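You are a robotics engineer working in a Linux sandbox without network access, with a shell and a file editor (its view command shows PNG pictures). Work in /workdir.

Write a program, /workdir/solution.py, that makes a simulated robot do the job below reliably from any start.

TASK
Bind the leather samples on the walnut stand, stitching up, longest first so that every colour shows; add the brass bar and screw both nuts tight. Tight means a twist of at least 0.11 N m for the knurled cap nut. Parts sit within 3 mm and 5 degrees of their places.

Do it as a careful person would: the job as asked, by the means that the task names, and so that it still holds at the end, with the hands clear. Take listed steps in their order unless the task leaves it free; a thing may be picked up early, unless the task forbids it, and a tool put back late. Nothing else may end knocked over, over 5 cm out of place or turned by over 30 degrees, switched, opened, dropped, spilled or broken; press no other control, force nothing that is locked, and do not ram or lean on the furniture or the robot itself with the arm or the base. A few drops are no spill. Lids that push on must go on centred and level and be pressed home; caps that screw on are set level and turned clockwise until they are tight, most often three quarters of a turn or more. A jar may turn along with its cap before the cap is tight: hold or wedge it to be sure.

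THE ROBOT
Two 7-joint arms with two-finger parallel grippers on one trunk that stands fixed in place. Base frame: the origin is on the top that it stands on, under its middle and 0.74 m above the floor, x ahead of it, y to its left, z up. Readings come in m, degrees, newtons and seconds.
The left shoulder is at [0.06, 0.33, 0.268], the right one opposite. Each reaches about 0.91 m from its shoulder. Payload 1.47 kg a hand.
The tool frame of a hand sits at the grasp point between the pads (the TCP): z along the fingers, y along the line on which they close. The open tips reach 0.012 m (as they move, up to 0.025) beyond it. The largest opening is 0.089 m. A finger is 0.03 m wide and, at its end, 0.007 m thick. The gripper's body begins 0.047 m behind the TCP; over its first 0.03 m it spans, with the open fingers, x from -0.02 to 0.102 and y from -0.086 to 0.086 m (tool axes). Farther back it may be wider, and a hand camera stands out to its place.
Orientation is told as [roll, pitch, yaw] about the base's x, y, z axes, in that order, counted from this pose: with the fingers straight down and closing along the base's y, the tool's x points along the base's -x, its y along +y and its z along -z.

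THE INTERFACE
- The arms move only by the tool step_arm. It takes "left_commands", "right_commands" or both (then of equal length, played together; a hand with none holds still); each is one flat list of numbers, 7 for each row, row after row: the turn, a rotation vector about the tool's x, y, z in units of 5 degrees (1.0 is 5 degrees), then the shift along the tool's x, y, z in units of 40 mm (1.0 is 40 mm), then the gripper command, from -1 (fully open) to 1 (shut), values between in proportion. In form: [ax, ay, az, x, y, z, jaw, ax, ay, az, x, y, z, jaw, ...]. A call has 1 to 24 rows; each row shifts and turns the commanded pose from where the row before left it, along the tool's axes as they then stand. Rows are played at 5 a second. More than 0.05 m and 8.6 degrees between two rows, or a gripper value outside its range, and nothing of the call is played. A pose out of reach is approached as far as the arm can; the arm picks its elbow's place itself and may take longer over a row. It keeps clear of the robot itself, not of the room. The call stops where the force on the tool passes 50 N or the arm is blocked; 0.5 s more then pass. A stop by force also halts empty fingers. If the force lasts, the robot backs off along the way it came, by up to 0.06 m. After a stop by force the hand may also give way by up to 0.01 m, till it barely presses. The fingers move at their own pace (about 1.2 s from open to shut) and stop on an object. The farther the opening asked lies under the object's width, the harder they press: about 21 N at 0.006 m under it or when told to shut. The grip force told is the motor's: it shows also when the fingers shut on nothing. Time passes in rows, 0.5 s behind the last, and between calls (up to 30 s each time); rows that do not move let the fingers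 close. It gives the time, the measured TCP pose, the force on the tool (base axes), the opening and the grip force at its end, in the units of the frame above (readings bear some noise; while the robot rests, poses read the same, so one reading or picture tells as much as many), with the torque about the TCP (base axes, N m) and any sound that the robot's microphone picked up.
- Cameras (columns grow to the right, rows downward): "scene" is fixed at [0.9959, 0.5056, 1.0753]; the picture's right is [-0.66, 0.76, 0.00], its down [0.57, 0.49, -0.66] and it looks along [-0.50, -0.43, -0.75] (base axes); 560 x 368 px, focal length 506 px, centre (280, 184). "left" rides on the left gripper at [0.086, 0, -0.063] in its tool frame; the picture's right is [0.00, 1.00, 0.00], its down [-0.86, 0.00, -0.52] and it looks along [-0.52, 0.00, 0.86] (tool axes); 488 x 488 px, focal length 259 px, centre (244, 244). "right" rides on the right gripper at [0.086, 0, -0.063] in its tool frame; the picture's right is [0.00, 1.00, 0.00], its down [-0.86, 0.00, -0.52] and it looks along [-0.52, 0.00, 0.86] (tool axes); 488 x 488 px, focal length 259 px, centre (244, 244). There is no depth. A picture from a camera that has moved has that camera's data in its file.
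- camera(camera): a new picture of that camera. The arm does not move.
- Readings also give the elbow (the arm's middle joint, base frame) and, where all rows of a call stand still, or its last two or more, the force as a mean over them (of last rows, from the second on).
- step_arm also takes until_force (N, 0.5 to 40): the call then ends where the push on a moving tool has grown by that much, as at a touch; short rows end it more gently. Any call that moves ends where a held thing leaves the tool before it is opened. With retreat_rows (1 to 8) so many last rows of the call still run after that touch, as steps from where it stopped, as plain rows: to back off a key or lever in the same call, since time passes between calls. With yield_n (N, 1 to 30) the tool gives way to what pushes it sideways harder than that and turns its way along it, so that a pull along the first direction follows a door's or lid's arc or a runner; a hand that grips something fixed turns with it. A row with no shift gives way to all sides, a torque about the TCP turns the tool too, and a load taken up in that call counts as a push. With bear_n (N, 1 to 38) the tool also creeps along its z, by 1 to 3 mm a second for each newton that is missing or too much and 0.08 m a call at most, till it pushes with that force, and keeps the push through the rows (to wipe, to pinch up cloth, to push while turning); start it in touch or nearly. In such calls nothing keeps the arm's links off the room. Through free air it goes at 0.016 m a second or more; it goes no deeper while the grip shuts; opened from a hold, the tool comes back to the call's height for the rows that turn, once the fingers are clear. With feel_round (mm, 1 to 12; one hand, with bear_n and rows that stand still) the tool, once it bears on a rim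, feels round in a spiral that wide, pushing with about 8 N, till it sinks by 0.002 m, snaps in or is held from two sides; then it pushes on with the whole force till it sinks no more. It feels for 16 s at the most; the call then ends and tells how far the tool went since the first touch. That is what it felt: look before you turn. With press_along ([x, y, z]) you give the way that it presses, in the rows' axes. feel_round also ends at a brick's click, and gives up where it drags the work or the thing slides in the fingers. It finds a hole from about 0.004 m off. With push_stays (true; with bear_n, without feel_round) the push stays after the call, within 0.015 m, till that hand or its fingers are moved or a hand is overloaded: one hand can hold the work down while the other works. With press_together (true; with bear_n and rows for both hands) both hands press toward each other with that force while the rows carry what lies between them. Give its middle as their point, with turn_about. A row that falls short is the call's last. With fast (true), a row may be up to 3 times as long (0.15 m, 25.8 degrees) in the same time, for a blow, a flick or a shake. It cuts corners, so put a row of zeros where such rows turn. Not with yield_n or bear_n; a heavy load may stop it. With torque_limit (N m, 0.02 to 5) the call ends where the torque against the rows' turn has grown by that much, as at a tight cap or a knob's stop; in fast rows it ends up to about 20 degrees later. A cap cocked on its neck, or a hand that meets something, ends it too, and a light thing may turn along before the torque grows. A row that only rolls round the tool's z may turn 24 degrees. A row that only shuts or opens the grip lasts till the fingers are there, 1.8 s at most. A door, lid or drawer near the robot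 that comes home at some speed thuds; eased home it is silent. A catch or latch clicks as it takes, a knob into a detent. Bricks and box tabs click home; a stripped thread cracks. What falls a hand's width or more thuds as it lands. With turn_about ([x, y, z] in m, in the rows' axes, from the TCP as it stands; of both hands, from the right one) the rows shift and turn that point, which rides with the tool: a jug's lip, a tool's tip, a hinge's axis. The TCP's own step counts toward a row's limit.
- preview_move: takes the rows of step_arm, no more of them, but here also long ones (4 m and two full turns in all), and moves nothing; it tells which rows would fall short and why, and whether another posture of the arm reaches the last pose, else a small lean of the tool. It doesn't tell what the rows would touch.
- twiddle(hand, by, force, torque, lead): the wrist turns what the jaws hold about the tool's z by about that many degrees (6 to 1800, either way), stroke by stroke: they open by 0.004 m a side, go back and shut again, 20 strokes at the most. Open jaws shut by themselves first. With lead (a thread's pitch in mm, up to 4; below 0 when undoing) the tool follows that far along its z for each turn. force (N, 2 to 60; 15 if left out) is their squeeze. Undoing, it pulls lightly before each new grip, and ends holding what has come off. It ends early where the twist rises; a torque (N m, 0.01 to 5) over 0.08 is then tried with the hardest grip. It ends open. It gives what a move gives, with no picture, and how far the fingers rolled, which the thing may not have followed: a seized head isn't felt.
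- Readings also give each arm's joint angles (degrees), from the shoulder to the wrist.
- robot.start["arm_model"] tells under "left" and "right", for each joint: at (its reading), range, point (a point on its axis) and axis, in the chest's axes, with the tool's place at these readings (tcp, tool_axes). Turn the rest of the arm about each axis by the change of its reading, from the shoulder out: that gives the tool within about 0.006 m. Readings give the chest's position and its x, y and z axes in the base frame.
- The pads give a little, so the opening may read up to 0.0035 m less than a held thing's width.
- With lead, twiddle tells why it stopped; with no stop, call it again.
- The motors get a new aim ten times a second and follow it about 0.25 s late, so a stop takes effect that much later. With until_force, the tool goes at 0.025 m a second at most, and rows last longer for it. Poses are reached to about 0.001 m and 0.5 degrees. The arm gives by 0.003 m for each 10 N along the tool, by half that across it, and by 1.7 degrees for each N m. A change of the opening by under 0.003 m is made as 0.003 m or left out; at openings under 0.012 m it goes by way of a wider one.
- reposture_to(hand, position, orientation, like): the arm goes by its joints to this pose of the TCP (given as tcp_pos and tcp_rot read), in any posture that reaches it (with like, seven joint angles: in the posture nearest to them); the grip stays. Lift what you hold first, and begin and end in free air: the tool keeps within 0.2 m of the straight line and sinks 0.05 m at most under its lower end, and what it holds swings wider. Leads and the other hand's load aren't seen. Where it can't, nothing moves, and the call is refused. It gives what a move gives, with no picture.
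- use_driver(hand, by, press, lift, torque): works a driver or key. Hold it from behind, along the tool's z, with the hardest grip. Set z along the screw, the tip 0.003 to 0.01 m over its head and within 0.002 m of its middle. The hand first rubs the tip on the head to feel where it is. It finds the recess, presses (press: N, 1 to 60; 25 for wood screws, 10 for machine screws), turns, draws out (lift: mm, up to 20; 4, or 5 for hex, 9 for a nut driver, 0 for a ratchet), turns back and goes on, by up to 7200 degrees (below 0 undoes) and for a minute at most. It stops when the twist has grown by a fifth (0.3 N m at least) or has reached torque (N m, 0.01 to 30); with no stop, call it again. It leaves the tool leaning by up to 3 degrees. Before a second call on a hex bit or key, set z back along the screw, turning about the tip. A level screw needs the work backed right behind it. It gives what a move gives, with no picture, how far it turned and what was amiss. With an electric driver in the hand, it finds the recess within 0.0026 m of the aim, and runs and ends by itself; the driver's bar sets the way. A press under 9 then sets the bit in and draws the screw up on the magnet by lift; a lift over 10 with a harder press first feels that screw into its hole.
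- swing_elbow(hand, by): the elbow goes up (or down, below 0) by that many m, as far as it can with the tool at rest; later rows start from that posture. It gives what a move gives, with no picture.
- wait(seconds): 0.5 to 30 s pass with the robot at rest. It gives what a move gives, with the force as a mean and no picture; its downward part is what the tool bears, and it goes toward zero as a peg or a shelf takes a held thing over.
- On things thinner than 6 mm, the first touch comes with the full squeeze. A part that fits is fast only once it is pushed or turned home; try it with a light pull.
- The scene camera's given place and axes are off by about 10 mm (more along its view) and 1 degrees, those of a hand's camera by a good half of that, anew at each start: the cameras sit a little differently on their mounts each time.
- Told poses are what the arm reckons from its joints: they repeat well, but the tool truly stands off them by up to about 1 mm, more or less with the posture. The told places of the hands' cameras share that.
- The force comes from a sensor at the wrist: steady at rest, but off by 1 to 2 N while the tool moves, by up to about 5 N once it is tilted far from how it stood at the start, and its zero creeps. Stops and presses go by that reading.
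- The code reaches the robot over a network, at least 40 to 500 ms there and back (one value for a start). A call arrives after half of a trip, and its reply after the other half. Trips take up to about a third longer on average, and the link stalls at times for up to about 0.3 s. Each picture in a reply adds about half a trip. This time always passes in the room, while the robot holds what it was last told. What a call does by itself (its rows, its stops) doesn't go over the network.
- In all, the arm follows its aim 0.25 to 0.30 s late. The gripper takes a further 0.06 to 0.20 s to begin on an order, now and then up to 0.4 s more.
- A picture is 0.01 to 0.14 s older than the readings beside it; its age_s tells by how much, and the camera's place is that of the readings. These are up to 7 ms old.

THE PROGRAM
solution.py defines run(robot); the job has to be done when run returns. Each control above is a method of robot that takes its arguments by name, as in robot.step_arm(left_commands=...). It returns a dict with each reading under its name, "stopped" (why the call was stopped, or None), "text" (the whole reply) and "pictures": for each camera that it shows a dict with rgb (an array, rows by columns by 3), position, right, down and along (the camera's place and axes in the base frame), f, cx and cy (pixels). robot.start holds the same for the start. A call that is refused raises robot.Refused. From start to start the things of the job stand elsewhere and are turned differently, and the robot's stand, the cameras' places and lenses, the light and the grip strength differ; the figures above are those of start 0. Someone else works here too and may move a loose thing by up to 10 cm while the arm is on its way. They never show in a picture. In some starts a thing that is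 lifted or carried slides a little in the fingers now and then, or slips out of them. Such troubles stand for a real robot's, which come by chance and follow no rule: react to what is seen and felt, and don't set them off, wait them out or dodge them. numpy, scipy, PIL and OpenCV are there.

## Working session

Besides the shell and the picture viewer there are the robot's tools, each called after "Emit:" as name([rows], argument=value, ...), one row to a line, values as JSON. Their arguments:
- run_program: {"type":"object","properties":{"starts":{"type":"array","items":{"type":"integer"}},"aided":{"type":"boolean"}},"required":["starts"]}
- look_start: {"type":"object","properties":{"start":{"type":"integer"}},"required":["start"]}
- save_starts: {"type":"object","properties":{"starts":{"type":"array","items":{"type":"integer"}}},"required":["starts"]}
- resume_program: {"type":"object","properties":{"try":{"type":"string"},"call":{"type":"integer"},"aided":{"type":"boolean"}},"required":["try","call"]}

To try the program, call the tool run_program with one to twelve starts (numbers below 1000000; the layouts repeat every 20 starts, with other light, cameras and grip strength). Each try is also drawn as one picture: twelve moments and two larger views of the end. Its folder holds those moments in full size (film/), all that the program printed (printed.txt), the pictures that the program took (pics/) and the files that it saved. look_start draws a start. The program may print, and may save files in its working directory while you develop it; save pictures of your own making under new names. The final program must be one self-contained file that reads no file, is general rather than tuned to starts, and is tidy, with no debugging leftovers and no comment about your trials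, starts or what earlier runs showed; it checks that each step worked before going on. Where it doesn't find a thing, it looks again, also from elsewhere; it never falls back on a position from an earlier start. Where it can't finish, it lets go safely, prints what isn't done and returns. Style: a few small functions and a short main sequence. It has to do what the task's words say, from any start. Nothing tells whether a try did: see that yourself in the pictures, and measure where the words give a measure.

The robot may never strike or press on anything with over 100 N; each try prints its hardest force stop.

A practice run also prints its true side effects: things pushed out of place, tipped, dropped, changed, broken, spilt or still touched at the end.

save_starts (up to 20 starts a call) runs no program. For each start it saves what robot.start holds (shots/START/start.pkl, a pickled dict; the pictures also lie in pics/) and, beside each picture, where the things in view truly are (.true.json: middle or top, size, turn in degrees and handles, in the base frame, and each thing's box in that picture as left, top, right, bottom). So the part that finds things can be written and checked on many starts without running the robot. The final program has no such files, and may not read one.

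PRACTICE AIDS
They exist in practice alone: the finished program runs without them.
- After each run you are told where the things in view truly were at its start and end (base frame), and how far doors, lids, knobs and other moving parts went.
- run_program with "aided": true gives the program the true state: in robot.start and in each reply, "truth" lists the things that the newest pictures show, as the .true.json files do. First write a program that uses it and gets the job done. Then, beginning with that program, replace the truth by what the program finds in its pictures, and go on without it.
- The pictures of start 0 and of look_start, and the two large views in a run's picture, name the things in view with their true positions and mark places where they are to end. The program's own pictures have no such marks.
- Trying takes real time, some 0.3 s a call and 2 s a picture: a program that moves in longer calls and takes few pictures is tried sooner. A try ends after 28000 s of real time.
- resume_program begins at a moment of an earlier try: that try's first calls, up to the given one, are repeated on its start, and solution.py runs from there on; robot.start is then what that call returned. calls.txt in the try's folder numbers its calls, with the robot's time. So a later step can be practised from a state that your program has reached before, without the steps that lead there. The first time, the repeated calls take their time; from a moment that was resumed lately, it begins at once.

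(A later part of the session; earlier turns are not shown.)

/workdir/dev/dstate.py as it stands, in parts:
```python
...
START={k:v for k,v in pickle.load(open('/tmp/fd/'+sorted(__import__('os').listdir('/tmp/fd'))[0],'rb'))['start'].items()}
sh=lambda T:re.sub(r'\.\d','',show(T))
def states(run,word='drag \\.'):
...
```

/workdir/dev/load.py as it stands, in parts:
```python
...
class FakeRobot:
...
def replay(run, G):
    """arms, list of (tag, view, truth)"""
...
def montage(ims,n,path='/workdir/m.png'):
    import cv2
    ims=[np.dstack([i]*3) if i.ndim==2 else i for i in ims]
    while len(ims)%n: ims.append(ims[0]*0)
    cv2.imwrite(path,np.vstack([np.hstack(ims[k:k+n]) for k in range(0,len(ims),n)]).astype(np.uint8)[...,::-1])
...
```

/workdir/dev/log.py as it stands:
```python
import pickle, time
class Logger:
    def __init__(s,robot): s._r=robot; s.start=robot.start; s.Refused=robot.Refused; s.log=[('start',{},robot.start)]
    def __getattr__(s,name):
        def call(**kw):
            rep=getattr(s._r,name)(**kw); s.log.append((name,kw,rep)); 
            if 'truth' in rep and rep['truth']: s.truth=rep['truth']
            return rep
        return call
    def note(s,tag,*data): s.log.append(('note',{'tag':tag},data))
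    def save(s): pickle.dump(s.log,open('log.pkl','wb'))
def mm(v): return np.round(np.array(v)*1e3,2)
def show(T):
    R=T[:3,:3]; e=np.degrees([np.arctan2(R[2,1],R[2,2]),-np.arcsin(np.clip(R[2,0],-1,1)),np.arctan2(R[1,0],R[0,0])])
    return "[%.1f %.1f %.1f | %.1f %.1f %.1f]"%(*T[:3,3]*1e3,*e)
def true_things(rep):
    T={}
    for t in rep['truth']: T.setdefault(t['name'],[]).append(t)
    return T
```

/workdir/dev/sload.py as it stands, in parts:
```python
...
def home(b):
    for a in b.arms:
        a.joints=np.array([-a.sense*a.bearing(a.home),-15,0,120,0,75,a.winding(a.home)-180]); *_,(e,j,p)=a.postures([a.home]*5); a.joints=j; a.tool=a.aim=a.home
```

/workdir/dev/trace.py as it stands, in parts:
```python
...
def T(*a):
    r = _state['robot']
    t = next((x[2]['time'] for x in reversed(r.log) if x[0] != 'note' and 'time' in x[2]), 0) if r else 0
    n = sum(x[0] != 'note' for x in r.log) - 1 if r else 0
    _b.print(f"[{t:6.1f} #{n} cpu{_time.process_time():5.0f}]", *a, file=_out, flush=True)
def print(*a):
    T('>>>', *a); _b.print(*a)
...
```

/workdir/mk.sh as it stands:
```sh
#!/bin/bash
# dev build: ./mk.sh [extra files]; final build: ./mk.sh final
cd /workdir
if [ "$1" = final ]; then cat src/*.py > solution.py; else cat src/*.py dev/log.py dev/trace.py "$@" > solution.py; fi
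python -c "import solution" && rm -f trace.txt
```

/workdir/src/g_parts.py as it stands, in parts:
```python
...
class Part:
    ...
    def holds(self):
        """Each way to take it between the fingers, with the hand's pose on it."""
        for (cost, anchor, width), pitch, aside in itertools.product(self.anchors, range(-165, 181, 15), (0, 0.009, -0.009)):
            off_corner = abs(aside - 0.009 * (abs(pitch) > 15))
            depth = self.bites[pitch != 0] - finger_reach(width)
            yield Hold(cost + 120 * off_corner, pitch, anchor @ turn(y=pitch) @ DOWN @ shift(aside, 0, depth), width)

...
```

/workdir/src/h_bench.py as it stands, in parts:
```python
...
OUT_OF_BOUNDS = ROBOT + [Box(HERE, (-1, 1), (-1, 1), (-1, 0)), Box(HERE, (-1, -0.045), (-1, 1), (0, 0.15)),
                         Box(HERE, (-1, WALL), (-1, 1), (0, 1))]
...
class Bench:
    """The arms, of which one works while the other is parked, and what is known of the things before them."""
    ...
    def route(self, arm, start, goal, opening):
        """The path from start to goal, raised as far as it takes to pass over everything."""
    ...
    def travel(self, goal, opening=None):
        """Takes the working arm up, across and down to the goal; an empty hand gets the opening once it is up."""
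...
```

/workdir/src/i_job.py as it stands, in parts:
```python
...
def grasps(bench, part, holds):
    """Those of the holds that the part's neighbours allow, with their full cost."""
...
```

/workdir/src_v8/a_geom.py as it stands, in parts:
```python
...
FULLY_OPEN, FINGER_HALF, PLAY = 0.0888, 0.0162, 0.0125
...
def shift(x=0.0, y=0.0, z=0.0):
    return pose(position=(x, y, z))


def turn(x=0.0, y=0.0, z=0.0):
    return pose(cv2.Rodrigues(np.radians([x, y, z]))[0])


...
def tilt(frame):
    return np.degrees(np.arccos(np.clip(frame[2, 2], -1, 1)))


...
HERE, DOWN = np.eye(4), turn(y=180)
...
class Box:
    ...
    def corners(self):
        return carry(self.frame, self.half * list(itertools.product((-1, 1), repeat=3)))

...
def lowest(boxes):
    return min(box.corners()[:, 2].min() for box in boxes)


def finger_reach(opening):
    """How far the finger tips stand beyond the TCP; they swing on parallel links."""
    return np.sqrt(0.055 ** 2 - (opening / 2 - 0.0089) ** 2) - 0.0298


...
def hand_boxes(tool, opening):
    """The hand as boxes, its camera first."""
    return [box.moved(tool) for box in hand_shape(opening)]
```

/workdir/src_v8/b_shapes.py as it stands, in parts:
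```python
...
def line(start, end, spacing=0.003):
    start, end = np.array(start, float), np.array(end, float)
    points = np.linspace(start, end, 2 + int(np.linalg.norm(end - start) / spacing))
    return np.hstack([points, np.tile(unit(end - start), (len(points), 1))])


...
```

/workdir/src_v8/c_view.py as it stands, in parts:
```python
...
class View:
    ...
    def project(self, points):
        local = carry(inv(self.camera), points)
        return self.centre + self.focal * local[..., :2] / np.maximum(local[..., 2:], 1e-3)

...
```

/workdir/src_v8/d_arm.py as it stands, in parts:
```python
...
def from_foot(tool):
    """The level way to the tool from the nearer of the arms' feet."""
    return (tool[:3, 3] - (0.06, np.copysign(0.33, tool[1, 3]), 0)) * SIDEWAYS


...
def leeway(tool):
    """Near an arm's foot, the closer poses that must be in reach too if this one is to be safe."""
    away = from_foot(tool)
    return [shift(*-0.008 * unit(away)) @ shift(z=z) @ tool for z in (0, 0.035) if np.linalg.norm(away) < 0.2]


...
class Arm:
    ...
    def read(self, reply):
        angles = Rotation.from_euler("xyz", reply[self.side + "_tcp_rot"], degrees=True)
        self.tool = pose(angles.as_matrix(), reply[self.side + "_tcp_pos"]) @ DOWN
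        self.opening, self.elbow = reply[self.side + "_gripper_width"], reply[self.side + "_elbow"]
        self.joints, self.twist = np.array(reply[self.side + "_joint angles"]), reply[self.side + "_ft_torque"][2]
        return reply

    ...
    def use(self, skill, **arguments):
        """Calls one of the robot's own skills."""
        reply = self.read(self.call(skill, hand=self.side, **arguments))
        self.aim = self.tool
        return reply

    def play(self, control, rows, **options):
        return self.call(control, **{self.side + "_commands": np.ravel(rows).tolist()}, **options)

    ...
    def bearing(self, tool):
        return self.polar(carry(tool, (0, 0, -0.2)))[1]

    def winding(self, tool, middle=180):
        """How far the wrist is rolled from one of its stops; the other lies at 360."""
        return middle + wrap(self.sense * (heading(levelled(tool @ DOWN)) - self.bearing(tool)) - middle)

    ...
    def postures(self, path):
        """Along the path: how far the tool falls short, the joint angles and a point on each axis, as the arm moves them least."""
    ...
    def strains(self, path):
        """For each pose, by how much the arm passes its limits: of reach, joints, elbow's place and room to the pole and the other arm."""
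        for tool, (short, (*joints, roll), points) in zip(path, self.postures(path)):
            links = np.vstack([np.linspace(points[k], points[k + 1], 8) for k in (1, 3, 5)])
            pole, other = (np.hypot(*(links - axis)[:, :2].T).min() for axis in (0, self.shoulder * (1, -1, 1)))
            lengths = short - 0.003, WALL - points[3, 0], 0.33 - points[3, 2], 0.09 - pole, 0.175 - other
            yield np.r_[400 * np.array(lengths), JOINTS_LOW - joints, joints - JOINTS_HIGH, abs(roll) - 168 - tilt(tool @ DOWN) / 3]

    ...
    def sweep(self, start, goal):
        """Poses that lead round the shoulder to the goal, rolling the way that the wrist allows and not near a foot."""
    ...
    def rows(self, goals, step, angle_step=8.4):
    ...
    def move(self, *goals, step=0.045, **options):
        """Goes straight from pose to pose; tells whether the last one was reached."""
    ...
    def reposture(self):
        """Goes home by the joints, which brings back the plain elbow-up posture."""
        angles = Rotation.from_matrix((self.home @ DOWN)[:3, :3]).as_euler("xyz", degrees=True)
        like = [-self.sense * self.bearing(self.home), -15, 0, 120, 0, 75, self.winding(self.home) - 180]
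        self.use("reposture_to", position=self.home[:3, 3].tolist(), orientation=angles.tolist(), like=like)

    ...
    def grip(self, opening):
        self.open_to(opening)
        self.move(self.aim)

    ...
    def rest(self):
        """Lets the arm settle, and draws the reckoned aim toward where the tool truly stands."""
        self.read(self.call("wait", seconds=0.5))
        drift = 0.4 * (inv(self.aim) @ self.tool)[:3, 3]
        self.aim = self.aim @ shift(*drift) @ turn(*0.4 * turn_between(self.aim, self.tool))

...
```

Emit:
run_program(starts=[14], aided=true)

```text
start 14: the program ran to its end; ended at 96 s after 586 calls; force stops 0; side effects: none; picture: runs/043_start14/film.png
truly, at the start (base frame, m): walnut sample stand middle [0.36, 0.049, 0.044], turned -91.0 degrees; black leather sample middle [0.228, 0.245, 0.019], turned 90.0 degrees; red leather sample middle [0.248, -0.074, 0.019], turned 88.0 degrees; blue leather sample middle [0.236, -0.238, 0.019], turned 88.0 degrees; brown leather sample middle [0.211, 0.163, 0.019], turned 90.0 degrees; green leather sample middle [0.228, -0.155, 0.019], turned 88.0 degrees; orange leather sample middle [0.392, -0.161, 0.019], turned 88.0 degrees; grey leather sample middle [0.375, 0.163, 0.019], turned 90.0 degrees; yellow leather sample middle [0.399, -0.244, 0.019], turned 88.0 degrees; pink leather sample middle [0.409, -0.08, 0.019], turned 88.0 degrees; cream leather sample middle [0.388, 0.245, 0.019], turned 90.0 degrees; knurled cap nut middle [0.47, 0.245, 0.007], turned -143.0 degrees; knurled cap nut middle [0.017, 0.256, 0.007], turned 98.0 degrees; short divider middle [0.391, -0.328, 0.025], turned -180.0 degrees; short divider middle [0.391, -0.37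, 0.025], turned -180.0 degrees; red dauber middle [0.281, -0.33, 0.058], turned 90.0 degrees
truly, at the end (base frame, m): walnut sample stand middle [0.36, 0.049, 0.044], turned -91.0 degrees; black leather sample middle [0.228, 0.245, 0.019], turned 90.0 degrees; red leather sample middle [0.248, -0.074, 0.019], turned 88.0 degrees; blue leather sample middle [0.236, -0.238, 0.019], turned 88.0 degrees; brown leather sample middle [0.211, 0.163, 0.019], turned 90.0 degrees; green leather sample middle [0.228, -0.155, 0.019], turned 88.0 degrees; orange leather sample middle [0.392, -0.161, 0.019], turned 88.0 degrees; grey leather sample middle [0.375, 0.163, 0.019], turned 90.0 degrees; yellow leather sample middle [0.399, -0.244, 0.019], turned 88.0 degrees; pink leather sample middle [0.409, -0.08, 0.019], turned 88.0 degrees; cream leather sample middle [0.388, 0.245, 0.019], turned 90.0 degrees; brass binding bar middle [0.22, 0.38, 0.008], turned 33.0 degrees; knurled cap nut middle [0.47, 0.245, 0.007], turned -143.0 degrees; knurled cap nut middle [0.017, 0.256, 0.007], turned 98.0 degrees; long divider middle [0.416, -0.62, 0.025], turned 90.0 degrees; letter a type middle [0.287, 0.523, 0.02], turned 90.0 degrees
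```

```bash
cd /workdir; cat > /tmp/q5.py <<'E'
import pickle,re,collections,sys
M=pickle.load(open(f'/workdir/runs/{sys.argv[1]}/map.pkl','rb'))
def code(t):
    if 'every row is in reach' in t: return 'O'
    if 'another posture' in t: return 'P'
    if 'it does with the tool turned' in t: return 't'
    return '.'
D=collections.defaultdict(str)
for side,op,tl,az,cam,tool,t in M: D[side,op,cam,tl]+=code(t)
for k in sorted(D): print('%-26s'%str(k),D[k])
print('az from 165 step 15')
for m in [m for m in M if code(m[-1])=='t'][:6]: print(m[:5],m[-1])
E
python /tmp/q5.py 043_start14
```

```text
('left', 0.03, 0, 0)       ................
('left', 0.03, 0, 15)      ................
('left', 0.03, 0, 30)      ................
('left', 0.03, 0, 45)      ......PP........
('left', 0.03, 0, 60)      ....ttttt.......
('left', 0.03, 0, 75)      ......t.........
('left', 0.03, 180, 0)     ................
('left', 0.03, 180, 15)    ................
('left', 0.03, 180, 30)    ......Pt........
('left', 0.0888, 0, 0)     ................
('left', 0.0888, 0, 15)    .......t........
('left', 0.0888, 0, 30)    .....tttt.......
('left', 0.0888, 0, 45)    ....tPPPt.......
('left', 0.0888, 0, 60)    ...tPPttP.......
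('left', 0.0888, 0, 75)    ...ttPttt.......
('left', 0.0888, 180, 0)   ......t.........
('left', 0.0888, 180, 15)  .....ttt........
('left', 0.0888, 180, 30)  .....PPP........
('right', 0.03, 0, 0)      ................
('right', 0.03, 0, 15)     ................
('right', 0.03, 0, 30)     ................
('right', 0.03, 0, 45)     ......P.........
('right', 0.03, 0, 60)     ......ttt.......
('right', 0.03, 0, 75)     ................
('right', 0.03, 180, 0)    ................
('right', 0.03, 180, 15)   ................
('right', 0.03, 180, 30)   ......t.........
('right', 0.0888, 0, 0)    ................
('right', 0.0888, 0, 15)   ................
('right', 0.0888, 0, 30)   .....ttt........
('right', 0.0888, 0, 45)   .....PPtt.......
('right', 0.0888, 0, 60)   ...tttttt.......
('right', 0.0888, 0, 75)   ...ttttt........
('right', 0.0888, 180, 0)  ......t.........
('right', 0.0888, 180, 15) .....ttt........
('right', 0.0888, 180, 30) .....PPP........
az from 165 step 15
('left', 0.0888, 0, 255, 180) left hand would fall short: row 1 (row 1: the arm would meet the robot's body; short by 0.243 m and 2.0 degrees; no clear posture reaches the last pose from here; it does with the tool turned by [29.0, -8.0, 0.0] degrees about the base axes)
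('left', 0.0888, 15, 240, 180) left hand would fall short: row 1 (row 1: the arm would meet the robot's body; short by 0.26 m and 11.0 degrees; no clear posture reaches the last pose from here; it does with the tool turned by [29.0, 7.0, 5.0] degrees about the base axes)
('left', 0.0888, 15, 255, 180) left hand would fall short: row 1 (row 1: the arm would meet the robot's body; short by 0.257 m and 8.0 degrees; no clear posture reaches the last pose from here; it does with the tool turned by [13.0, 7.0, 3.0] degrees about the base axes)
('left', 0.0888, 15, 270, 0) left hand would fall short: row 1 (row 1: the arm would meet the robot's body; short by 0.252 m and 76.0 degrees; no clear posture reaches the last pose from here; it does with the tool turned by [21.0, -21.0, -5.0] degrees about the base axes)
('left', 0.0888, 15, 270, 180) left hand would fall short: row 1 (row 1: the arm would meet the robot's body; short by 0.25 m and 7.0 degrees; no clear posture reaches the last pose from here; it does with the tool turned by [0.0, -29.0, -8.0] degrees about the base axes)
('left', 0.0888, 30, 240, 0) left hand would fall short: row 1 (row 1: the arm would meet the robot's body; short by 0.306 m and 86.0 degrees; no clear posture reaches the last pose from here; it does with the tool turned by [13.0, -8.0, 0.0] degrees about the base axes)
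```

```bash
cd /workdir; cat dev/sload.py | head -40; cat > /tmp/q6.py <<'E'
exec(open('/workdir/dev/dstate.py').read())
np.set_printoptions(precision=3,suppress=True,linewidth=200)
b=Bench(FakeRobot(START)); home(b)
nut=np.array([0.017,0.256,0.0075])
for arm in b.arms:
  for tl,az,cam in ((45,255,0),(45,270,0),(45,240,0),(60,285,0),(30,255,180),(30,270,180)):
    R = turn(z=az) @ turn(y=tl) @ turn(z=cam) @ DOWN
    tool = shift(*nut) @ R @ shift(z=0.005 - finger_reach(0.017))
    up=shift(z=0.12)@tool
    path=arm.sweep(arm.aim,up)+[shift(z=z)@tool for z in (0.09,0.06,0.03,0)]
    Pz=list(arm.postures(path)); S=np.array(list(arm.strains(path)))
    s,j,p=Pz[-1]
    print(arm.side,tl,az,cam,'short %.3f'%s,j.round(),'elbow',p[3],'wrist',p[5],p[6],'wind %.0f'%arm.winding(tool))
    print('      strains',{k:round(v) for k,v in enumerate(S.max(0)) if v>0},'hand min x %.3f'%min(bx.corners()[:,0].min() for bx in hand_boxes(tool,FULLY_OPEN)))
E
python /tmp/q6.py; python - <<'E'
import json,glob
for f in glob.glob('/workdir/shots/14/pics/*.true.json'):
    d=json.load(open(f)); print(f,[t['name'] for t in (d if isinstance(d,list) else d['things'])][-4:])
E
```

```text
import sys,re,time; sys.path.insert(0,'/workdir')
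from dev.load import *
exec(source('/workdir/dev/log.py'))
COL=['black','red','blue','brown','green','orange','grey','yellow','pink','cream']
def make_boards(b,frames,samples):
    b.boards=[]
    for f,side in zip(frames,(1,-1)):
        B=Board.__new__(Board); B.frame=f; B.fixed=[]
        for k,s in enumerate(b.samples):
            m=samples[k+1]@s.body.frame; m=shift(*m[:2,3])@turn(z=heading(m))
            if side*(m[1,3]-(frames[0][1,3]+frames[1][1,3])/2)>0: B.fixed.append(Box(inv(f)@m,(0.008-s.length/2,s.length/2-0.008),(-0.012,0.012),(0,SAMPLE_REST-SAMPLE_THICK)))
        b.boards.append(B)
def sload(path):
    D=pickle.load(open(path,'rb')); b=Bench(FakeRobot(D['start'])); b.stand=D['stand']; b.bound=b.parts[:D['bound']]
    make_boards(b,D['boards'],D['samples'])
    for k,s in enumerate(b.samples):
        if s not in b.bound: s.frame=D['samples'][k+1]
    views=[]; truth={}
    for p in D['pics']:
        a=b.arms[p['side']=='right']; a.tool=shift(*p['pos']); a.opening=p['opening']; a.mount=p['mount']; v=View(p['pic'],a); v.rgb=p['pic']['rgb']; views.append(v)
        for t in p['truth']: truth[t['name']+('' if 'board' not in t['name'] else ' L' if t['centre'][1]>0.05 else ' R')]=t
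    return b,views,truth,D
def true_boards(b,truth):
    for B,n in zip(b.boards,'LR'):
        t=truth.get('sample board '+n)
        if t: B.frame=shift(*t['centre'][:2])@turn(z=(t['yaw'])%180-90)
def home(b):
    for a in b.arms:
        a.joints=np.array([-a.sense*a.bearing(a.home),-15,0,120,0,75,a.winding(a.home)-180]); *_,(e,j,p)=a.postures([a.home]*5); a.joints=j; a.tool=a.aim=a.home
left 45 255 0 short 0.003 [  23.   -6.   89.  164.   11.   61. -184.] elbow [0.013 0.293 0.559] wrist [-0.024  0.127  0.252] [-0.016  0.139  0.13 ] wind 5
      strains {0: 0, 3: 21, 17: 19} hand min x -0.089
left 45 270 0 short 0.002 [  22.   -4.   80.  166.   13.   60. -181.] elbow [0.03  0.286 0.561] wrist [0.015 0.121 0.251] [0.016 0.135 0.129] wind 11
      strains {3: 13, 17: 15} hand min x -0.068
left 45 240 0 short 0.001 [  30.  -12.   95.  164.   14.   62. -192.] elbow [-0.025  0.319  0.553] wrist [-0.065  0.146  0.25 ] [-0.044  0.152  0.128] wind 0
      strains {3: 14, 17: 24} hand min x -0.118
left 60 285 0 short 0.000 [  26.   30.   53.  155.  -12.   68. -155.] elbow [0.197 0.217 0.506] wrist [0.099 0.074 0.201] [0.055 0.114 0.093] wind 14
      strains {0: 1, 3: 4, 17: 2} hand min x -0.053
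left 30 255 180 short 0.000 [ 50. -76.  88. 171.  64.  97. -45.] elbow [-0.164  0.512  0.342] wrist [-0.057  0.186  0.266] [-0.005  0.174  0.155] wind 187
      strains {1: 31, 3: 6} hand min x -0.083
left 30 270 180 short 0.000 [ 42. -72.  86. 172.  65.  97. -38.] elbow [-0.182  0.477  0.361] wrist [-0.03   0.174  0.269] [0.017 0.171 0.155] wind 193
      strains {1: 31, 3: 7, 14: 0} hand min x -0.068
right 45 255 0 short 0.000 [-21. -59. 125. 115. 137.  10. -77.] elbow [-0.174 -0.194  0.392] wrist [-0.107  0.081  0.184] [-0.014  0.14   0.128] wind 206
      strains {1: 21, 3: 34, 10: 29} hand min x -0.089
right 45 270 0 short 0.000 [ -29.  -49.  128.  120.  144.   21. -107.] elbow [-0.131 -0.176  0.437] wrist [-0.056  0.083  0.212] [0.017 0.136 0.128] wind 186
      strains {1: 4, 3: 31, 10: 13} hand min x -0.068
right 45 240 0 short 0.000 [-22. -60. 132. 116.  93.  -3. -19.] elbow [-0.177 -0.192  0.384] wrist [-0.124  0.06   0.145] [-0.043  0.152  0.128] wind 225
      strains {1: 28, 3: 33, 10: 25} hand min x -0.118
right 60 285 0 short 0.000 [  49.   40.   39.  125.  167.   32. -201.] elbow [ 0.178 -0.142  0.466] wrist [0.094 0.074 0.202] [0.055 0.114 0.092] wind 164
      strains {10: 1, 15: 8, 17: 13} hand min x -0.053
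right 30 255 180 short 0.000 [ -54.  -35.  155.  125.   30.   -4. -177.] elbow [-0.045 -0.15   0.48 ] wrist [-0.031  0.063  0.201] [-0.005  0.174  0.155] wind 23
      strains {3: 32, 4: 2, 10: 22, 17: 13} hand min x -0.083
right 30 270 180 short 0.000 [ 101.   31.   -9.  128.  -17.   -9. -158.] elbow [ 0.032 -0.137  0.493] wrist [0.046 0.061 0.204] [0.017 0.171 0.155] wind 5
      strains {0: 19, 3: 19, 4: 4, 10: 27, 17: 37} hand min x -0.068
/workdir/shots/14/pics/000_scene.true.json ['knurled cap nut', 'short divider', 'short divider', 'red dauber']
/workdir/shots/14/pics/000_right.true.json ['knurled cap nut', 'short divider', 'short divider', 'red dauber']
/workdir/shots/14/pics/000_left.true.json ['knurled cap nut', 'short divider', 'short divider', 'red dauber']
```

```bash
cd /workdir; grep -n "picture" runs/042_start94/trace.txt | sed -n '1,8p;60,70p' | cut -c1-120; ls runs/042_start94/pics/*.png | sed -n '2p;72,82p'
```

```text
2:[  17.9 #8 cpu    0]     picture 1 left [359.9 39.6 190.6 | 179.8 -24.8 -170.1]
3:[  22.1 #12 cpu    0]     picture 2 left [329.9 139.8 190.5 | -179.8 -49.9 -170.2]
4:[  26.4 #16 cpu    0]     picture 3 left [360.2 200.1 189.4 | -179.9 -25.0 -170.2]
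5:[  30.7 #20 cpu    1]     picture 4 left [480.2 200.5 189.6 | -180.0 -25.0 -170.2]
6:[  36.4 #24 cpu    1]     picture 5 left [470.0 -80.0 190.0 | -180.0 -25.0 -170.2]
7:[  40.8 #28 cpu    1]     picture 6 left [340.3 -140.2 190.1 | -180.0 -25.0 -170.2]
8:[  44.7 #32 cpu    1]     picture 7 left [279.9 -129.9 190.4 | -180.0 -28.1 -170.1]
10:[  57.3 #38 cpu    3]     picture 8 left [356.6 49.0 139.9 | 179.9 -0.2 -1.4]
309:[ 821.7 #518 cpu   66]     picture 60 left [457.2 65.4 132.2 | -179.8 -0.0 178.7]
354:[1093.4 #645 cpu   67]     picture 61 left [28.7 168.3 40.0 | -179.8 -39.9 149.8]
367:[1130.8 #660 cpu   71]     picture 62 left [350.5 33.3 190.4 | 179.8 -25.0 -170.0]
368:[1135.1 #664 cpu   71]     picture 63 left [321.6 133.6 190.9 | -179.7 -50.0 -170.2]
369:[1139.4 #668 cpu   71]     picture 64 left [351.1 193.6 189.7 | -179.7 -25.0 -170.2]
370:[1143.8 #672 cpu   71]     picture 65 left [471.1 194.0 190.0 | -179.7 -25.0 -170.1]
371:[1149.5 #676 cpu   71]     picture 66 left [461.0 -86.4 189.9 | 179.6 -25.0 -169.9]
372:[1154.1 #680 cpu   71]     picture 67 left [330.9 -145.9 189.6 | 180.0 -25.0 -170.0]
373:[1158.0 #684 cpu   71]     picture 68 left [271.5 -136.4 188.9 | -179.7 -27.9 -170.3]
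387:[1166.2 #689 cpu   72]     picture 69 left [29.5 168.3 41.2 | 179.5 -40.0 150.0]
400:[1200.3 #703 cpu   76]     picture 70 left [369.1 34.5 190.0 | -179.7 -24.9 -170.0]
runs/042_start94/pics/000_right.png
runs/042_start94/pics/438_left.png
runs/042_start94/pics/445_left.png
runs/042_start94/pics/451_left.png
runs/042_start94/pics/468_left.png
runs/042_start94/pics/473_left.png
runs/042_start94/pics/479_left.png
runs/042_start94/pics/489_left.png
runs/042_start94/pics/501_left.png
runs/042_start94/pics/508_left.png
runs/042_start94/pics/514_left.png
runs/042_start94/pics/520_left.png
```

```bash
cd /workdir; cat > /tmp/q7.py <<'E'
exec(open('/workdir/dev/dstate.py').read())
arms,out=replay('042_start94',globals())
V=[v for t,v,tr in out]
ims=[]
for k in (1,60,68):
    v=V[k]; im=v.rgb.copy()
    for x in (-0.045,-0.07,-0.095,-0.12):
        p=v.project(line((x,-0.05,0),(x,0.32,0))[:,:3])
        cv2.polylines(im,[p.astype(np.int32)],False,(255,0,0),1)
    for y in (0.1,0.15,0.2,0.25):
        p=v.project(line((-0.12,y,0),(0.0,y,0))[:,:3]); cv2.polylines(im,[p.astype(np.int32)],False,(0,0,255),1)
    ims.append(im)
montage(ims,3)
E
python /tmp/q7.py
```

```text
(no output)
```

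View /workdir/m.png

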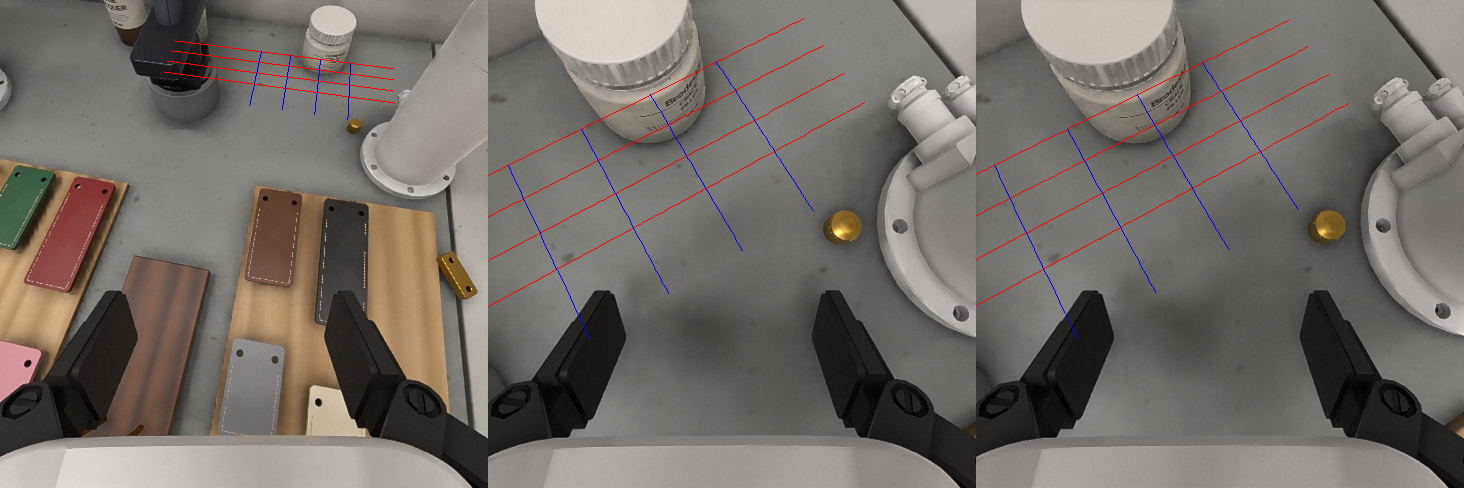

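```bash
cd /workdir; cat > /tmp/q8.py <<'E'
exec(open('/workdir/dev/dstate.py').read())
np.set_printoptions(precision=3,suppress=True,linewidth=200)
call,b,part,_=next(states('042_start94'))
OUT_OF_BOUNDS[-2]=Box(HERE, (-1, -0.075), (-1, 1), (0, 0.15))
arm=b.arms[0]
b.spots=[]
H=list(grasps(b,part,part.holds())); print(len(H))
for h in sorted(H,key=lambda h:h.cost):
    tool=part.frame@h.pose; up=-tool[:3,2]; az=np.degrees(np.arctan2(up[1],up[0]))%360; tl=tilt(tool@DOWN)
    if not (tl>25 and 230<az<300): continue
    path=b.route(arm,arm.aim,tool,FULLY_OPEN)+[tool]
    S=np.array(list(arm.strains(path))); s,j,p=list(arm.postures(path))[-1]
    print('%.1f tilt %.0f az %.0f cam %d'%(h.cost,tl,az,tool[2,0]>0),sh(tool),'top %.3f end %.3f'%(max(t[2,3] for t in path),path[-2][2,3]),j.round(),{k:round(v) for k,v in enumerate(S.max(0)) if v>0})
E
python /tmp/q8.py
```

```text
4
2.2 tilt 60 az 270 cam 1 [17 245 24 | 180 -60 90] top 0.725 end 0.040 [ -211.  -341. -1666.   295. -1604.   865. -1510.] {0: 461, 2: 139, 3: 14, 5: 51, 6: 342, 7: 1506, 8: 282, 9: 1444, 11: 267, 12: 20, 14: 123, 16: 705, 17: 1740}
3.9 tilt 30 az 270 cam 0 [17 247 23 | 180 30 -90] top 0.724 end 0.039 [ 245.  -24. -139.  152.  168.  -39.  208.] {0: 249, 1: 32, 2: 126, 3: 29, 6: 119, 8: 31, 10: 307, 11: 85, 14: 50, 15: 233, 16: 28, 17: 57}
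5.6 tilt 60 az 270 cam 1 [17 240 16 | 180 -60 90] top 0.717 end 0.040 [ 1225.  -318.   535.  -611.    53.   248. -1464.] {0: 342, 3: 34, 6: 260, 7: 59, 8: 646, 9: 180, 11: 1065, 13: 375, 15: 360, 16: 273, 17: 1423}
5.6 tilt 60 az 285 cam 1 [21 241 16 | 180 -60 105] top 0.318 end 0.040 [  23.   32.   55.  155.  -15.   69. -153.] {}
```

```bash
cd /workdir; cat > dev/x14.py <<'E'
def experiment(robot):
    b = Bench(robot)
    for arm in b.arms[::-1]: arm.reposture()
    res = []; nut = np.array([0.017, 0.256, 0.0075]); arm = b.arm
    R = turn(z=285) @ turn(y=55) @ DOWN
    pre = shift(*nut) @ shift(0.05, -0.05, 0.06) @ R
    b.stand = shift(0.42, 0.05) @ turn(z=180)
    b.travel(shift(0.1, 0.0, 0.05) @ pre, FULLY_OPEN); arm.move(pre)
    T(arm.joints, show(arm.tool))
    for opening in (FULLY_OPEN, 0.05, 0.017):
        arm.grip(opening); arm.rest()
        for tiltv in range(35, 76, 5):
            for az in range(250, 301, 5):
                R = turn(z=az) @ turn(y=tiltv) @ DOWN
                for bite in (0.005, 0.001):
                    tool = shift(*nut) @ R @ shift(z=bite - finger_reach(0.017))
                    if lowest(hand_boxes(tool, 0.017)) < 0.001:
                        tool = tool @ shift(x=(0.001 - lowest(hand_boxes(tool, 0.017))) / tool[2, 0])
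                    txt = arm.play("preview_move", arm.rows([shift(0.02, -0.03, 0.03) @ tool, tool], 2, 360))["text"]
                    res.append((bite, opening, tiltv, az, 0, tool, txt))
    pickle.dump(res, open('map.pkl', 'wb'))
E
./mk.sh dev/x14.py
```

```text
(no output)
```

Emit:
run_program(starts=[14], aided=true)

```text
start 14: the program ran to its end; ended at 112 s after 608 calls; force stops 0; side effects: none; picture: runs/044_start14/film.png
truly, at the start (base frame, m): walnut sample stand middle [0.36, 0.049, 0.044], turned -91.0 degrees; black leather sample middle [0.228, 0.245, 0.019], turned 90.0 degrees; red leather sample middle [0.248, -0.074, 0.019], turned 88.0 degrees; blue leather sample middle [0.236, -0.238, 0.019], turned 88.0 degrees; brown leather sample middle [0.211, 0.163, 0.019], turned 90.0 degrees; green leather sample middle [0.228, -0.155, 0.019], turned 88.0 degrees; orange leather sample middle [0.392, -0.161, 0.019], turned 88.0 degrees; grey leather sample middle [0.375, 0.163, 0.019], turned 90.0 degrees; yellow leather sample middle [0.399, -0.244, 0.019], turned 88.0 degrees; pink leather sample middle [0.409, -0.08, 0.019], turned 88.0 degrees; cream leather sample middle [0.388, 0.245, 0.019], turned 90.0 degrees; knurled cap nut middle [0.47, 0.245, 0.007], turned -143.0 degrees; knurled cap nut middle [0.017, 0.256, 0.007], turned 98.0 degrees; short divider middle [0.391, -0.328, 0.025], turned -180.0 degrees; short divider middle [0.391, -0.37, 0.025], turned -180.0 degrees; red dauber middle [0.281, -0.33, 0.058], turned 90.0 degrees
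truly, at the end (base frame, m): walnut sample stand middle [0.36, 0.049, 0.044], turned -91.0 degrees; black leather sample middle [0.228, 0.245, 0.019], turned 90.0 degrees; red leather sample middle [0.248, -0.074, 0.019], turned 88.0 degrees; blue leather sample middle [0.236, -0.238, 0.019], turned 88.0 degrees; brown leather sample middle [0.211, 0.163, 0.019], turned 90.0 degrees; green leather sample middle [0.228, -0.155, 0.019], turned 88.0 degrees; orange leather sample middle [0.392, -0.161, 0.019], turned 88.0 degrees; grey leather sample middle [0.375, 0.163, 0.019], turned 90.0 degrees; yellow leather sample middle [0.399, -0.244, 0.019], turned 88.0 degrees; pink leather sample middle [0.409, -0.08, 0.019], turned 88.0 degrees; cream leather sample middle [0.388, 0.245, 0.019], turned 90.0 degrees; brass binding bar middle [0.22, 0.38, 0.008], turned 33.0 degrees; knurled cap nut middle [0.47, 0.245, 0.007], turned -143.0 degrees; sample board middle [0.296, 0.245, 0.008], turned 90.0 degrees; long divider middle [0.416, -0.62, 0.025], turned 90.0 degrees; colour fixer bottle middle [-0.139, -0.03, 0.09], turned 93.0 degrees
```

```bash
cd /workdir; cat runs/044_start14/trace.txt | tail -3; python /tmp/q5.py 044_start14 | cut -c1-300
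```

```text
[  12.7 #5 cpu    0]     use swing_elbow {'by': 0.1} -> None None [349.7 294.5 213.4 | -149.4 0.1 14.5] 88.9
[  20.5 #8 cpu    0] [139.6   9.4 -58.7 152.   10.   79.  175.2] [67.3 205.4 67.3 | 179.9 -55.1 105.3]
[  84.0 #608 cpu    1] end
(0.001, 0.017, 0, 35)      ...........
(0.001, 0.017, 0, 40)      ...........
(0.001, 0.017, 0, 45)      .PP........
(0.001, 0.017, 0, 50)      Ptt........
(0.001, 0.017, 0, 55)      Ptttttttt..
(0.001, 0.017, 0, 60)      Ptttttttt..
(0.001, 0.017, 0, 65)      Ptttttttttt
(0.001, 0.017, 0, 70)      ttttttt....
(0.001, 0.017, 0, 75)      ...........
(0.001, 0.05, 0, 35)       .ttt.......
(0.001, 0.05, 0, 40)       .tttt......
(0.001, 0.05, 0, 45)       PPPPtt.....
(0.001, 0.05, 0, 50)       Pttttt.....
(0.001, 0.05, 0, 55)       Pttttttt...
(0.001, 0.05, 0, 60)       Ptttttttt..
(0.001, 0.05, 0, 65)       Ptttttttt..
(0.001, 0.05, 0, 70)       tttttt.....
(0.001, 0.05, 0, 75)       tttt.......
(0.001, 0.0888, 0, 35)     ttttt.t....
(0.001, 0.0888, 0, 40)     tttttttt...
(0.001, 0.0888, 0, 45)     PPPPPtttt..
(0.001, 0.0888, 0, 50)     PtttPttt...
(0.001, 0.0888, 0, 55)     PttttOtt...
(0.001, 0.0888, 0, 60)     Ptttttttt..
(0.001, 0.0888, 0, 65)     Ptttttttt..
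(0.001, 0.0888, 0, 70)     Pttttt.....
(0.001, 0.0888, 0, 75)     Pttttt.....
(0.005, 0.017, 0, 35)      ...........
(0.005, 0.017, 0, 40)      ...........
(0.005, 0.017, 0, 45)      ...........
(0.005, 0.017, 0, 50)      ...........
(0.005, 0.017, 0, 55)      ..t........
(0.005, 0.017, 0, 60)      ttttt.t....
(0.005, 0.017, 0, 65)      tttttttt...
(0.005, 0.017, 0, 70)      tttttt.....
(0.005, 0.017, 0, 75)      ...........
(0.005, 0.05, 0, 35)       ...........
(0.005, 0.05, 0, 40)       ...........
(0.005, 0.05, 0, 45)       ...t.......
(0.005, 0.05, 0, 50)       ttttt......
(0.005, 0.05, 0, 55)       tttttt.....
(0.005, 0.05, 0, 60)       ttttttt....
(0.005, 0.05, 0, 65)       tttttttt...
(0.005, 0.05, 0, 70)       tttttt.....
(0.005, 0.05, 0, 75)       ...........
(0.005, 0.0888, 0, 35)     ttttt......
(0.005, 0.0888, 0, 40)     ttttttt....
(0.005, 0.0888, 0, 45)     Pttttttt...
(0.005, 0.0888, 0, 50)     PPtPtttt...
(0.005, 0.0888, 0, 55)     Ptttttt....
(0.005, 0.0888, 0, 60)     Pttttttt...
(0.005, 0.0888, 0, 65)     Pttttttt...
(0.005, 0.0888, 0, 70)     Ptttttt....
(0.005, 0.0888, 0, 75)     Pttttt.....
az from 165 step 15
(0.005, 0.0888, 35, 250, 0) left hand would fall short: row 1, 2 (row 1: joint 1, 7 at its end (1 is at the shoulder); short by 0.029 m and 32.0 degrees; no clear posture reaches the last pose from here; it does with the tool turned by [26.0, 9.0, 12.0] degrees about the base axes)
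(0.001, 0.0888, 35, 250, 0) left hand would fall short: row 1, 2 (row 1: joint 1, 7 at its end (1 is at the shoulder); short by 0.028 m and 31.0 degrees; no clear posture reaches the last pose from here; it does with the tool turned by [13.0, 5.0, 6.0] degrees about the base axes)
(0.005, 0.0888, 35, 255, 0) left hand would fall short: row 1, 2 (row 1: joint 1, 7 at its end (1 is at the shoulder); short by 0.029 m and 28.0 degrees; no clear posture reaches the last pose from here; it does with the tool turned by [14.0, -4.0, 0.0] degrees about the base axes)
(0.001, 0.0888, 35, 255, 0) left hand would fall short: row 1, 2 (row 1: joint 1, 7 at its end (1 is at the shoulder); short by 0.027 m and 28.0 degrees; no clear posture reaches the last pose from here; it does with the tool turned by [12.0, 6.0, 6.0] degrees about the base axes)
(0.005, 0.0888, 35, 260, 0) left hand would fall short: row 1, 2 (row 1: joint 1 at its end (1 is at the shoulder); short by 0.028 m and 25.0 degrees; no clear posture reaches the last pose from here; it does with the tool turned by [18.0, -21.0, -12.0] degrees about the base axes)
(0.001, 0.0888, 35, 260, 0) left hand would fall short: row 1, 2 (row 1: joint 1 at its end (1 is at the shoulder); short by 0.026 m and 24.0 degrees; no clear posture reaches the last pose from here; it does with the tool turned by [12.0, 7.0, 6.0] degrees about the base axes)
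```

```bash
cd /workdir; cat > dev/x14.py <<'E'
def experiment(robot):
    b = Bench(robot)
    for arm in b.arms[::-1]: arm.reposture()
    res = []; nut = np.array([0.017, 0.256, 0.0075]); arm = b.arm
    for cam, tilts, t0 in ((180, range(20, 41, 5), 30), (0, range(40, 66, 5), 55)):
        pre = shift(*nut) @ shift(0.107, -0.062, 0.12) @ turn(z=275) @ turn(y=t0) @ turn(z=cam) @ DOWN
        angles = Rotation.from_matrix((pre @ DOWN)[:3, :3]).as_euler("xyz", degrees=True)
        arm.use("reposture_to", position=pre[:3, 3].tolist(), orientation=angles.tolist(), like=[-arm.sense * arm.bearing(pre), -15, 0, 120, 0, 75, arm.winding(pre) - 180])
        T(arm.joints, arm.elbow, show(arm.tool))
        arm.move(shift(-0.05, 0, -0.06) @ pre)
        T(arm.joints, arm.elbow, show(arm.tool))
        for tiltv in tilts:
            for az in range(245, 291, 5):
                R = turn(z=az) @ turn(y=tiltv) @ turn(z=cam) @ DOWN
                tool = shift(*nut) @ R @ shift(z=0.005 - finger_reach(0.017))
                tips = lowest(hand_boxes(tool, 0.017)[4:])
                if tips < 0.001:
                    tool = tool @ shift(x=(0.001 - tips) / tool[2, 0])
                if lowest(hand_boxes(tool, 0.017)) < 0: T('camera low', tiltv, az)
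                for name, path in (('a at', [shift(z=0.03) @ tool, tool]), ('b low', [shift(0.01, -0.02, 0.01) @ tool, tool]), ('c leeway', [shift(z=0.03) @ tool, tool] + leeway(tool))):
                    txt = arm.play("preview_move", arm.rows(path, 2, 360))["text"]
                    res.append((name, cam, tiltv, az, 0, tool, txt))
        arm.move(pre)
    pickle.dump(res, open('map.pkl', 'wb'))
E
./mk.sh dev/x14.py
```

```text
(no output)
```

Emit:
run_program(starts=[14], aided=true)

```text
start 14: the program ran to its end; ended at 66 s after 338 calls; force stops 0; side effects: none; picture: runs/045_start14/film.png
truly, at the start (base frame, m): walnut sample stand middle [0.36, 0.049, 0.044], turned -91.0 degrees; black leather sample middle [0.228, 0.245, 0.019], turned 90.0 degrees; red leather sample middle [0.248, -0.074, 0.019], turned 88.0 degrees; blue leather sample middle [0.236, -0.238, 0.019], turned 88.0 degrees; brown leather sample middle [0.211, 0.163, 0.019], turned 90.0 degrees; green leather sample middle [0.228, -0.155, 0.019], turned 88.0 degrees; orange leather sample middle [0.392, -0.161, 0.019], turned 88.0 degrees; grey leather sample middle [0.375, 0.163, 0.019], turned 90.0 degrees; yellow leather sample middle [0.399, -0.244, 0.019], turned 88.0 degrees; pink leather sample middle [0.409, -0.08, 0.019], turned 88.0 degrees; cream leather sample middle [0.388, 0.245, 0.019], turned 90.0 degrees; knurled cap nut middle [0.47, 0.245, 0.007], turned -143.0 degrees; knurled cap nut middle [0.017, 0.256, 0.007], turned 98.0 degrees; short divider middle [0.391, -0.328, 0.025], turned -180.0 degrees; short divider middle [0.391, -0.37, 0.025], turned -180.0 degrees; red dauber middle [0.281, -0.33, 0.058], turned 90.0 degrees
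truly, at the end (base frame, m): walnut sample stand middle [0.36, 0.049, 0.044], turned -91.0 degrees; black leather sample middle [0.228, 0.245, 0.019], turned 90.0 degrees; red leather sample middle [0.248, -0.074, 0.019], turned 88.0 degrees; blue leather sample middle [0.236, -0.238, 0.019], turned 88.0 degrees; brown leather sample middle [0.211, 0.163, 0.019], turned 90.0 degrees; green leather sample middle [0.228, -0.155, 0.019], turned 88.0 degrees; orange leather sample middle [0.392, -0.161, 0.019], turned 88.0 degrees; grey leather sample middle [0.375, 0.163, 0.019], turned 90.0 degrees; yellow leather sample middle [0.399, -0.244, 0.019], turned 88.0 degrees; pink leather sample middle [0.409, -0.08, 0.019], turned 88.0 degrees; cream leather sample middle [0.388, 0.245, 0.019], turned 90.0 degrees; brass binding bar middle [0.22, 0.38, 0.008], turned 33.0 degrees; knurled cap nut middle [0.47, 0.245, 0.007], turned -143.0 degrees; knurled cap nut middle [0.017, 0.256, 0.007], turned 98.0 degrees; sample board middle [0.296, 0.245, 0.008], turned 90.0 degrees; crack filler jar middle [-0.119, 0.2, 0.03], turned 116.0 degrees
```

```bash
cd /workdir; cat runs/045_start14/trace.txt | grep -v "camera low" | tail -9;  grep "camera low" runs/045_start14/trace.txt | awk '{print $(NF-1)}' | uniq -c; python /tmp/q5.py 045_start14 | cut -c1-300 | head -34
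```

```text
[   8.8 #3 cpu    0] [ 79.1 -31.   -5.5 162.1  -8.2  78.6  -6.2] [0.0452, 0.4348, 0.5459] [124.2 194.2 127.3 | -179.7 30.0 -85.0]
[   9.9 #4 cpu    0] [ 84.8 -22.1  -0.3 167.8  -0.3  64.4  -0.4] [0.055, 0.391, 0.5589] [73.6 193.5 68.2 | 179.8 30.1 -85.2]
[  36.4 #156 cpu    1] [ 56.7  -2.7  20.  146.6  -6.5  90.5 174.3] [0.064, 0.291, 0.5629] [123.2 193.6 127.7 | 179.9 -55.0 94.8]
[  39.5 #157 cpu    1]     stopped left stopped in row 1 (left hand): the arm was blocked (upper arm on someth [121.2 193.6 126.9 | -177.8 -54.9 93.3] goal [74.0 194.0 67.5 | 180.0 -55.0 95.0] twist -0.03
[  39.5 #157 cpu    1] [ -9.9 -36.4  86.7 146.1  14.4  93.  144.7] [-0.1001, 0.2488, 0.5059] [121.2 193.6 126.9 | -177.8 -54.9 93.3]
[  66.0 #338 cpu    1] end
('a at', 0, 0, 40)         tttttttt..
('a at', 0, 0, 45)         tttttttt..
('a at', 0, 0, 50)         PPPtOtttt.
('a at', 0, 0, 55)         PPtttttt..
('a at', 0, 0, 60)         PPtttttt..
('a at', 0, 0, 65)         PPttttttt.
('a at', 180, 0, 20)       .ttt......
('a at', 180, 0, 25)       ttttt.....
('a at', 180, 0, 30)       tPOPtt....
('a at', 180, 0, 35)       tPOPttt...
('a at', 180, 0, 40)       tOOOtttt..
('b low', 0, 0, 40)        tttttttt..
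('b low', 0, 0, 45)        tttttttt..
('b low', 0, 0, 50)        PPPtPtttt.
('b low', 0, 0, 55)        PPtttttt..
('b low', 0, 0, 60)        PPtttttt..
('b low', 0, 0, 65)        PPttttttt.
('b low', 180, 0, 20)      .ttt......
('b low', 180, 0, 25)      ttttt.....
('b low', 180, 0, 30)      tOOOtt....
('b low', 180, 0, 35)      tOOOttt...
('b low', 180, 0, 40)      tOOOtttt..
('c leeway', 0, 0, 40)     ..........
('c leeway', 0, 0, 45)     ..........
('c leeway', 0, 0, 50)     ..P.......
('c leeway', 0, 0, 55)     tt.tt.....
('c leeway', 0, 0, 60)     tttttttt..
('c leeway', 0, 0, 65)     tttttttt..
('c leeway', 180, 0, 20)   ..........
('c leeway', 180, 0, 25)   ..........
('c leeway', 180, 0, 30)   ..........
('c leeway', 180, 0, 35)   ..........
('c leeway', 180, 0, 40)   ..........
az from 165 step 15
```

```bash
cd /workdir; cat > /tmp/q8.py <<'E'
exec(open('/workdir/dev/dstate.py').read())
np.set_printoptions(precision=3,suppress=True,linewidth=200)
call,b,part,_=next(states('042_start94'))
OUT_OF_BOUNDS[-2]=Box(HERE, (-1, -0.09), (-1, 1), (0, 0.15))
def stood_off(tool):
    away = from_foot(tool)
    near = min(1, np.linalg.norm(away) / 0.21)
    return tool[:3, 3] - away + turn(z=(near ** 2 - 1) * np.degrees(np.arctan2(away[1], away[0])))[:3, :3] @ away / near
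arm=b.arms[0]
b.spots=[]
H=list(grasps(b,part,part.holds())); print(len(H))
for h in sorted(H,key=lambda h:h.cost):
    tool=part.frame@h.pose; up=-tool[:3,2]; az=np.degrees(np.arctan2(up[1],up[0]))%360; tl=tilt(tool@DOWN)
    if not (tl>25 and 230<az<300): continue
    path=b.route(arm,arm.aim,tool,FULLY_OPEN)+[tool]
    S=np.array(list(arm.strains(path))); PP=list(arm.postures(path)); s,j,p=PP[-1]
    print('%.1f tilt %.0f az %.0f cam %d'%(h.cost,tl,az,tool[2,0]>0),sh(tool),'top %.3f end %.3f'%(max(t[2,3] for t in path),path[-2][2,3]),j.round(),p[3],{k:round(v) for k,v in enumerate(S.max(0)) if v>0})
    if round(az)==255 and round(tl)==30 and '-v' in sys.argv:
        for t,(s,j,p) in list(zip(path,PP))[::5]: print('     ',sh(t),j.round(),p[3])
E
python /tmp/q8.py -v
```

```text
5
2.2 tilt 60 az 270 cam 1 [17 245 24 | 180 -60 90] top 0.725 end 0.040 [ 5753. -1075. -1840. -3111.  -364.  2589.  -485.] [0.12  0.371 0.556] {0: 382, 1: 3, 2: 134, 3: 32, 6: 1129, 7: 2264, 8: 3146, 9: 633, 11: 6109, 15: 816, 16: 2429, 17: 404}
3.9 tilt 30 az 255 cam 0 [15 247 23 | 180 30 -105] top 0.318 end 0.039 [ 56. -46.  75. 174.  50.  72. -31.] [-0.095  0.469  0.481] {1: 3, 14: 2}
      [366 587 317 | 180 0 -100] [ -40.  -15.    0.  118.    0.   77. -140.] [0.039 0.313 0.564]
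      [381 499 272 | -179 5 -100] [ -36.  -26.    9.  135.   -0.   67. -128.] [-0.     0.277  0.554]
      [374 417 216 | -179 11 -101] [ -30.  -34.   19.  150.    1.   57. -116.] [-0.036  0.253  0.539]
      [349 346 159 | -179 17 -102] [ -23.  -39.   32.  161.    4.   50. -102.] [-0.068  0.244  0.522]
      [310 290 102 | -179 23 -103] [-16. -40.  48. 168.   8.  45. -86.] [-0.084  0.249  0.515]
      [262 251 54 | -179 28 -104] [-11. -35.  66. 171.  11.  42. -68.] [-0.08   0.254  0.519]
      [224 220 54 | 180 30 -105] [ -2. -37.  69. 169.  16.  50. -61.] [-0.099  0.277  0.514]
      [186 198 54 | 180 30 -105] [  7. -38.  71. 167.  21.  55. -56.] [-0.112  0.301  0.509]
      [147 187 54 | 180 30 -105] [ 16. -40.  72. 167.  25.  60. -51.] [-0.121  0.329  0.504]
      [109 186 54 | 180 30 -105] [ 25. -42.  72. 167.  30.  65. -46.] [-0.127  0.361  0.497]
      [75 194 46 | 180 30 -105] [ 33. -43.  73. 168.  35.  67. -42.] [-0.125  0.388  0.493]
      [47 209 40 | 180 30 -105] [ 41. -44.  74. 169.  40.  70. -37.] [-0.119  0.419  0.489]
      [26 229 38 | 180 30 -105] [ 51. -47.  72. 172.  44.  74. -34.] [-0.107  0.456  0.479]
      [15 247 23 | 180 30 -105] [ 56. -46.  75. 174.  50.  72. -31.] [-0.095  0.469  0.481]
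3.9 tilt 30 az 270 cam 0 [17 247 23 | 180 30 -90] top 0.318 end 0.039 [ 50. -45.  73. 175.  51.  73. -25.] [-0.105  0.446  0.486] {1: 1, 14: 3}
5.6 tilt 60 az 270 cam 1 [17 240 16 | 180 -60 90] top 0.717 end 0.040 [3351. 2538. -371. 4834. 1811.  790. 3058.] [0.019 0.197 0.531] {0: 409, 2: 105, 3: 30, 7: 212, 8: 135, 9: 323, 10: 268, 11: 3194, 12: 2495, 13: 124, 14: 4663, 15: 1711, 16: 664, 17: 2877}
5.6 tilt 60 az 285 cam 1 [21 241 16 | 180 -60 105] top 0.318 end 0.040 [  25.   30.   53.  155.  -13.   68. -154.] [0.201 0.218 0.504] {}
```

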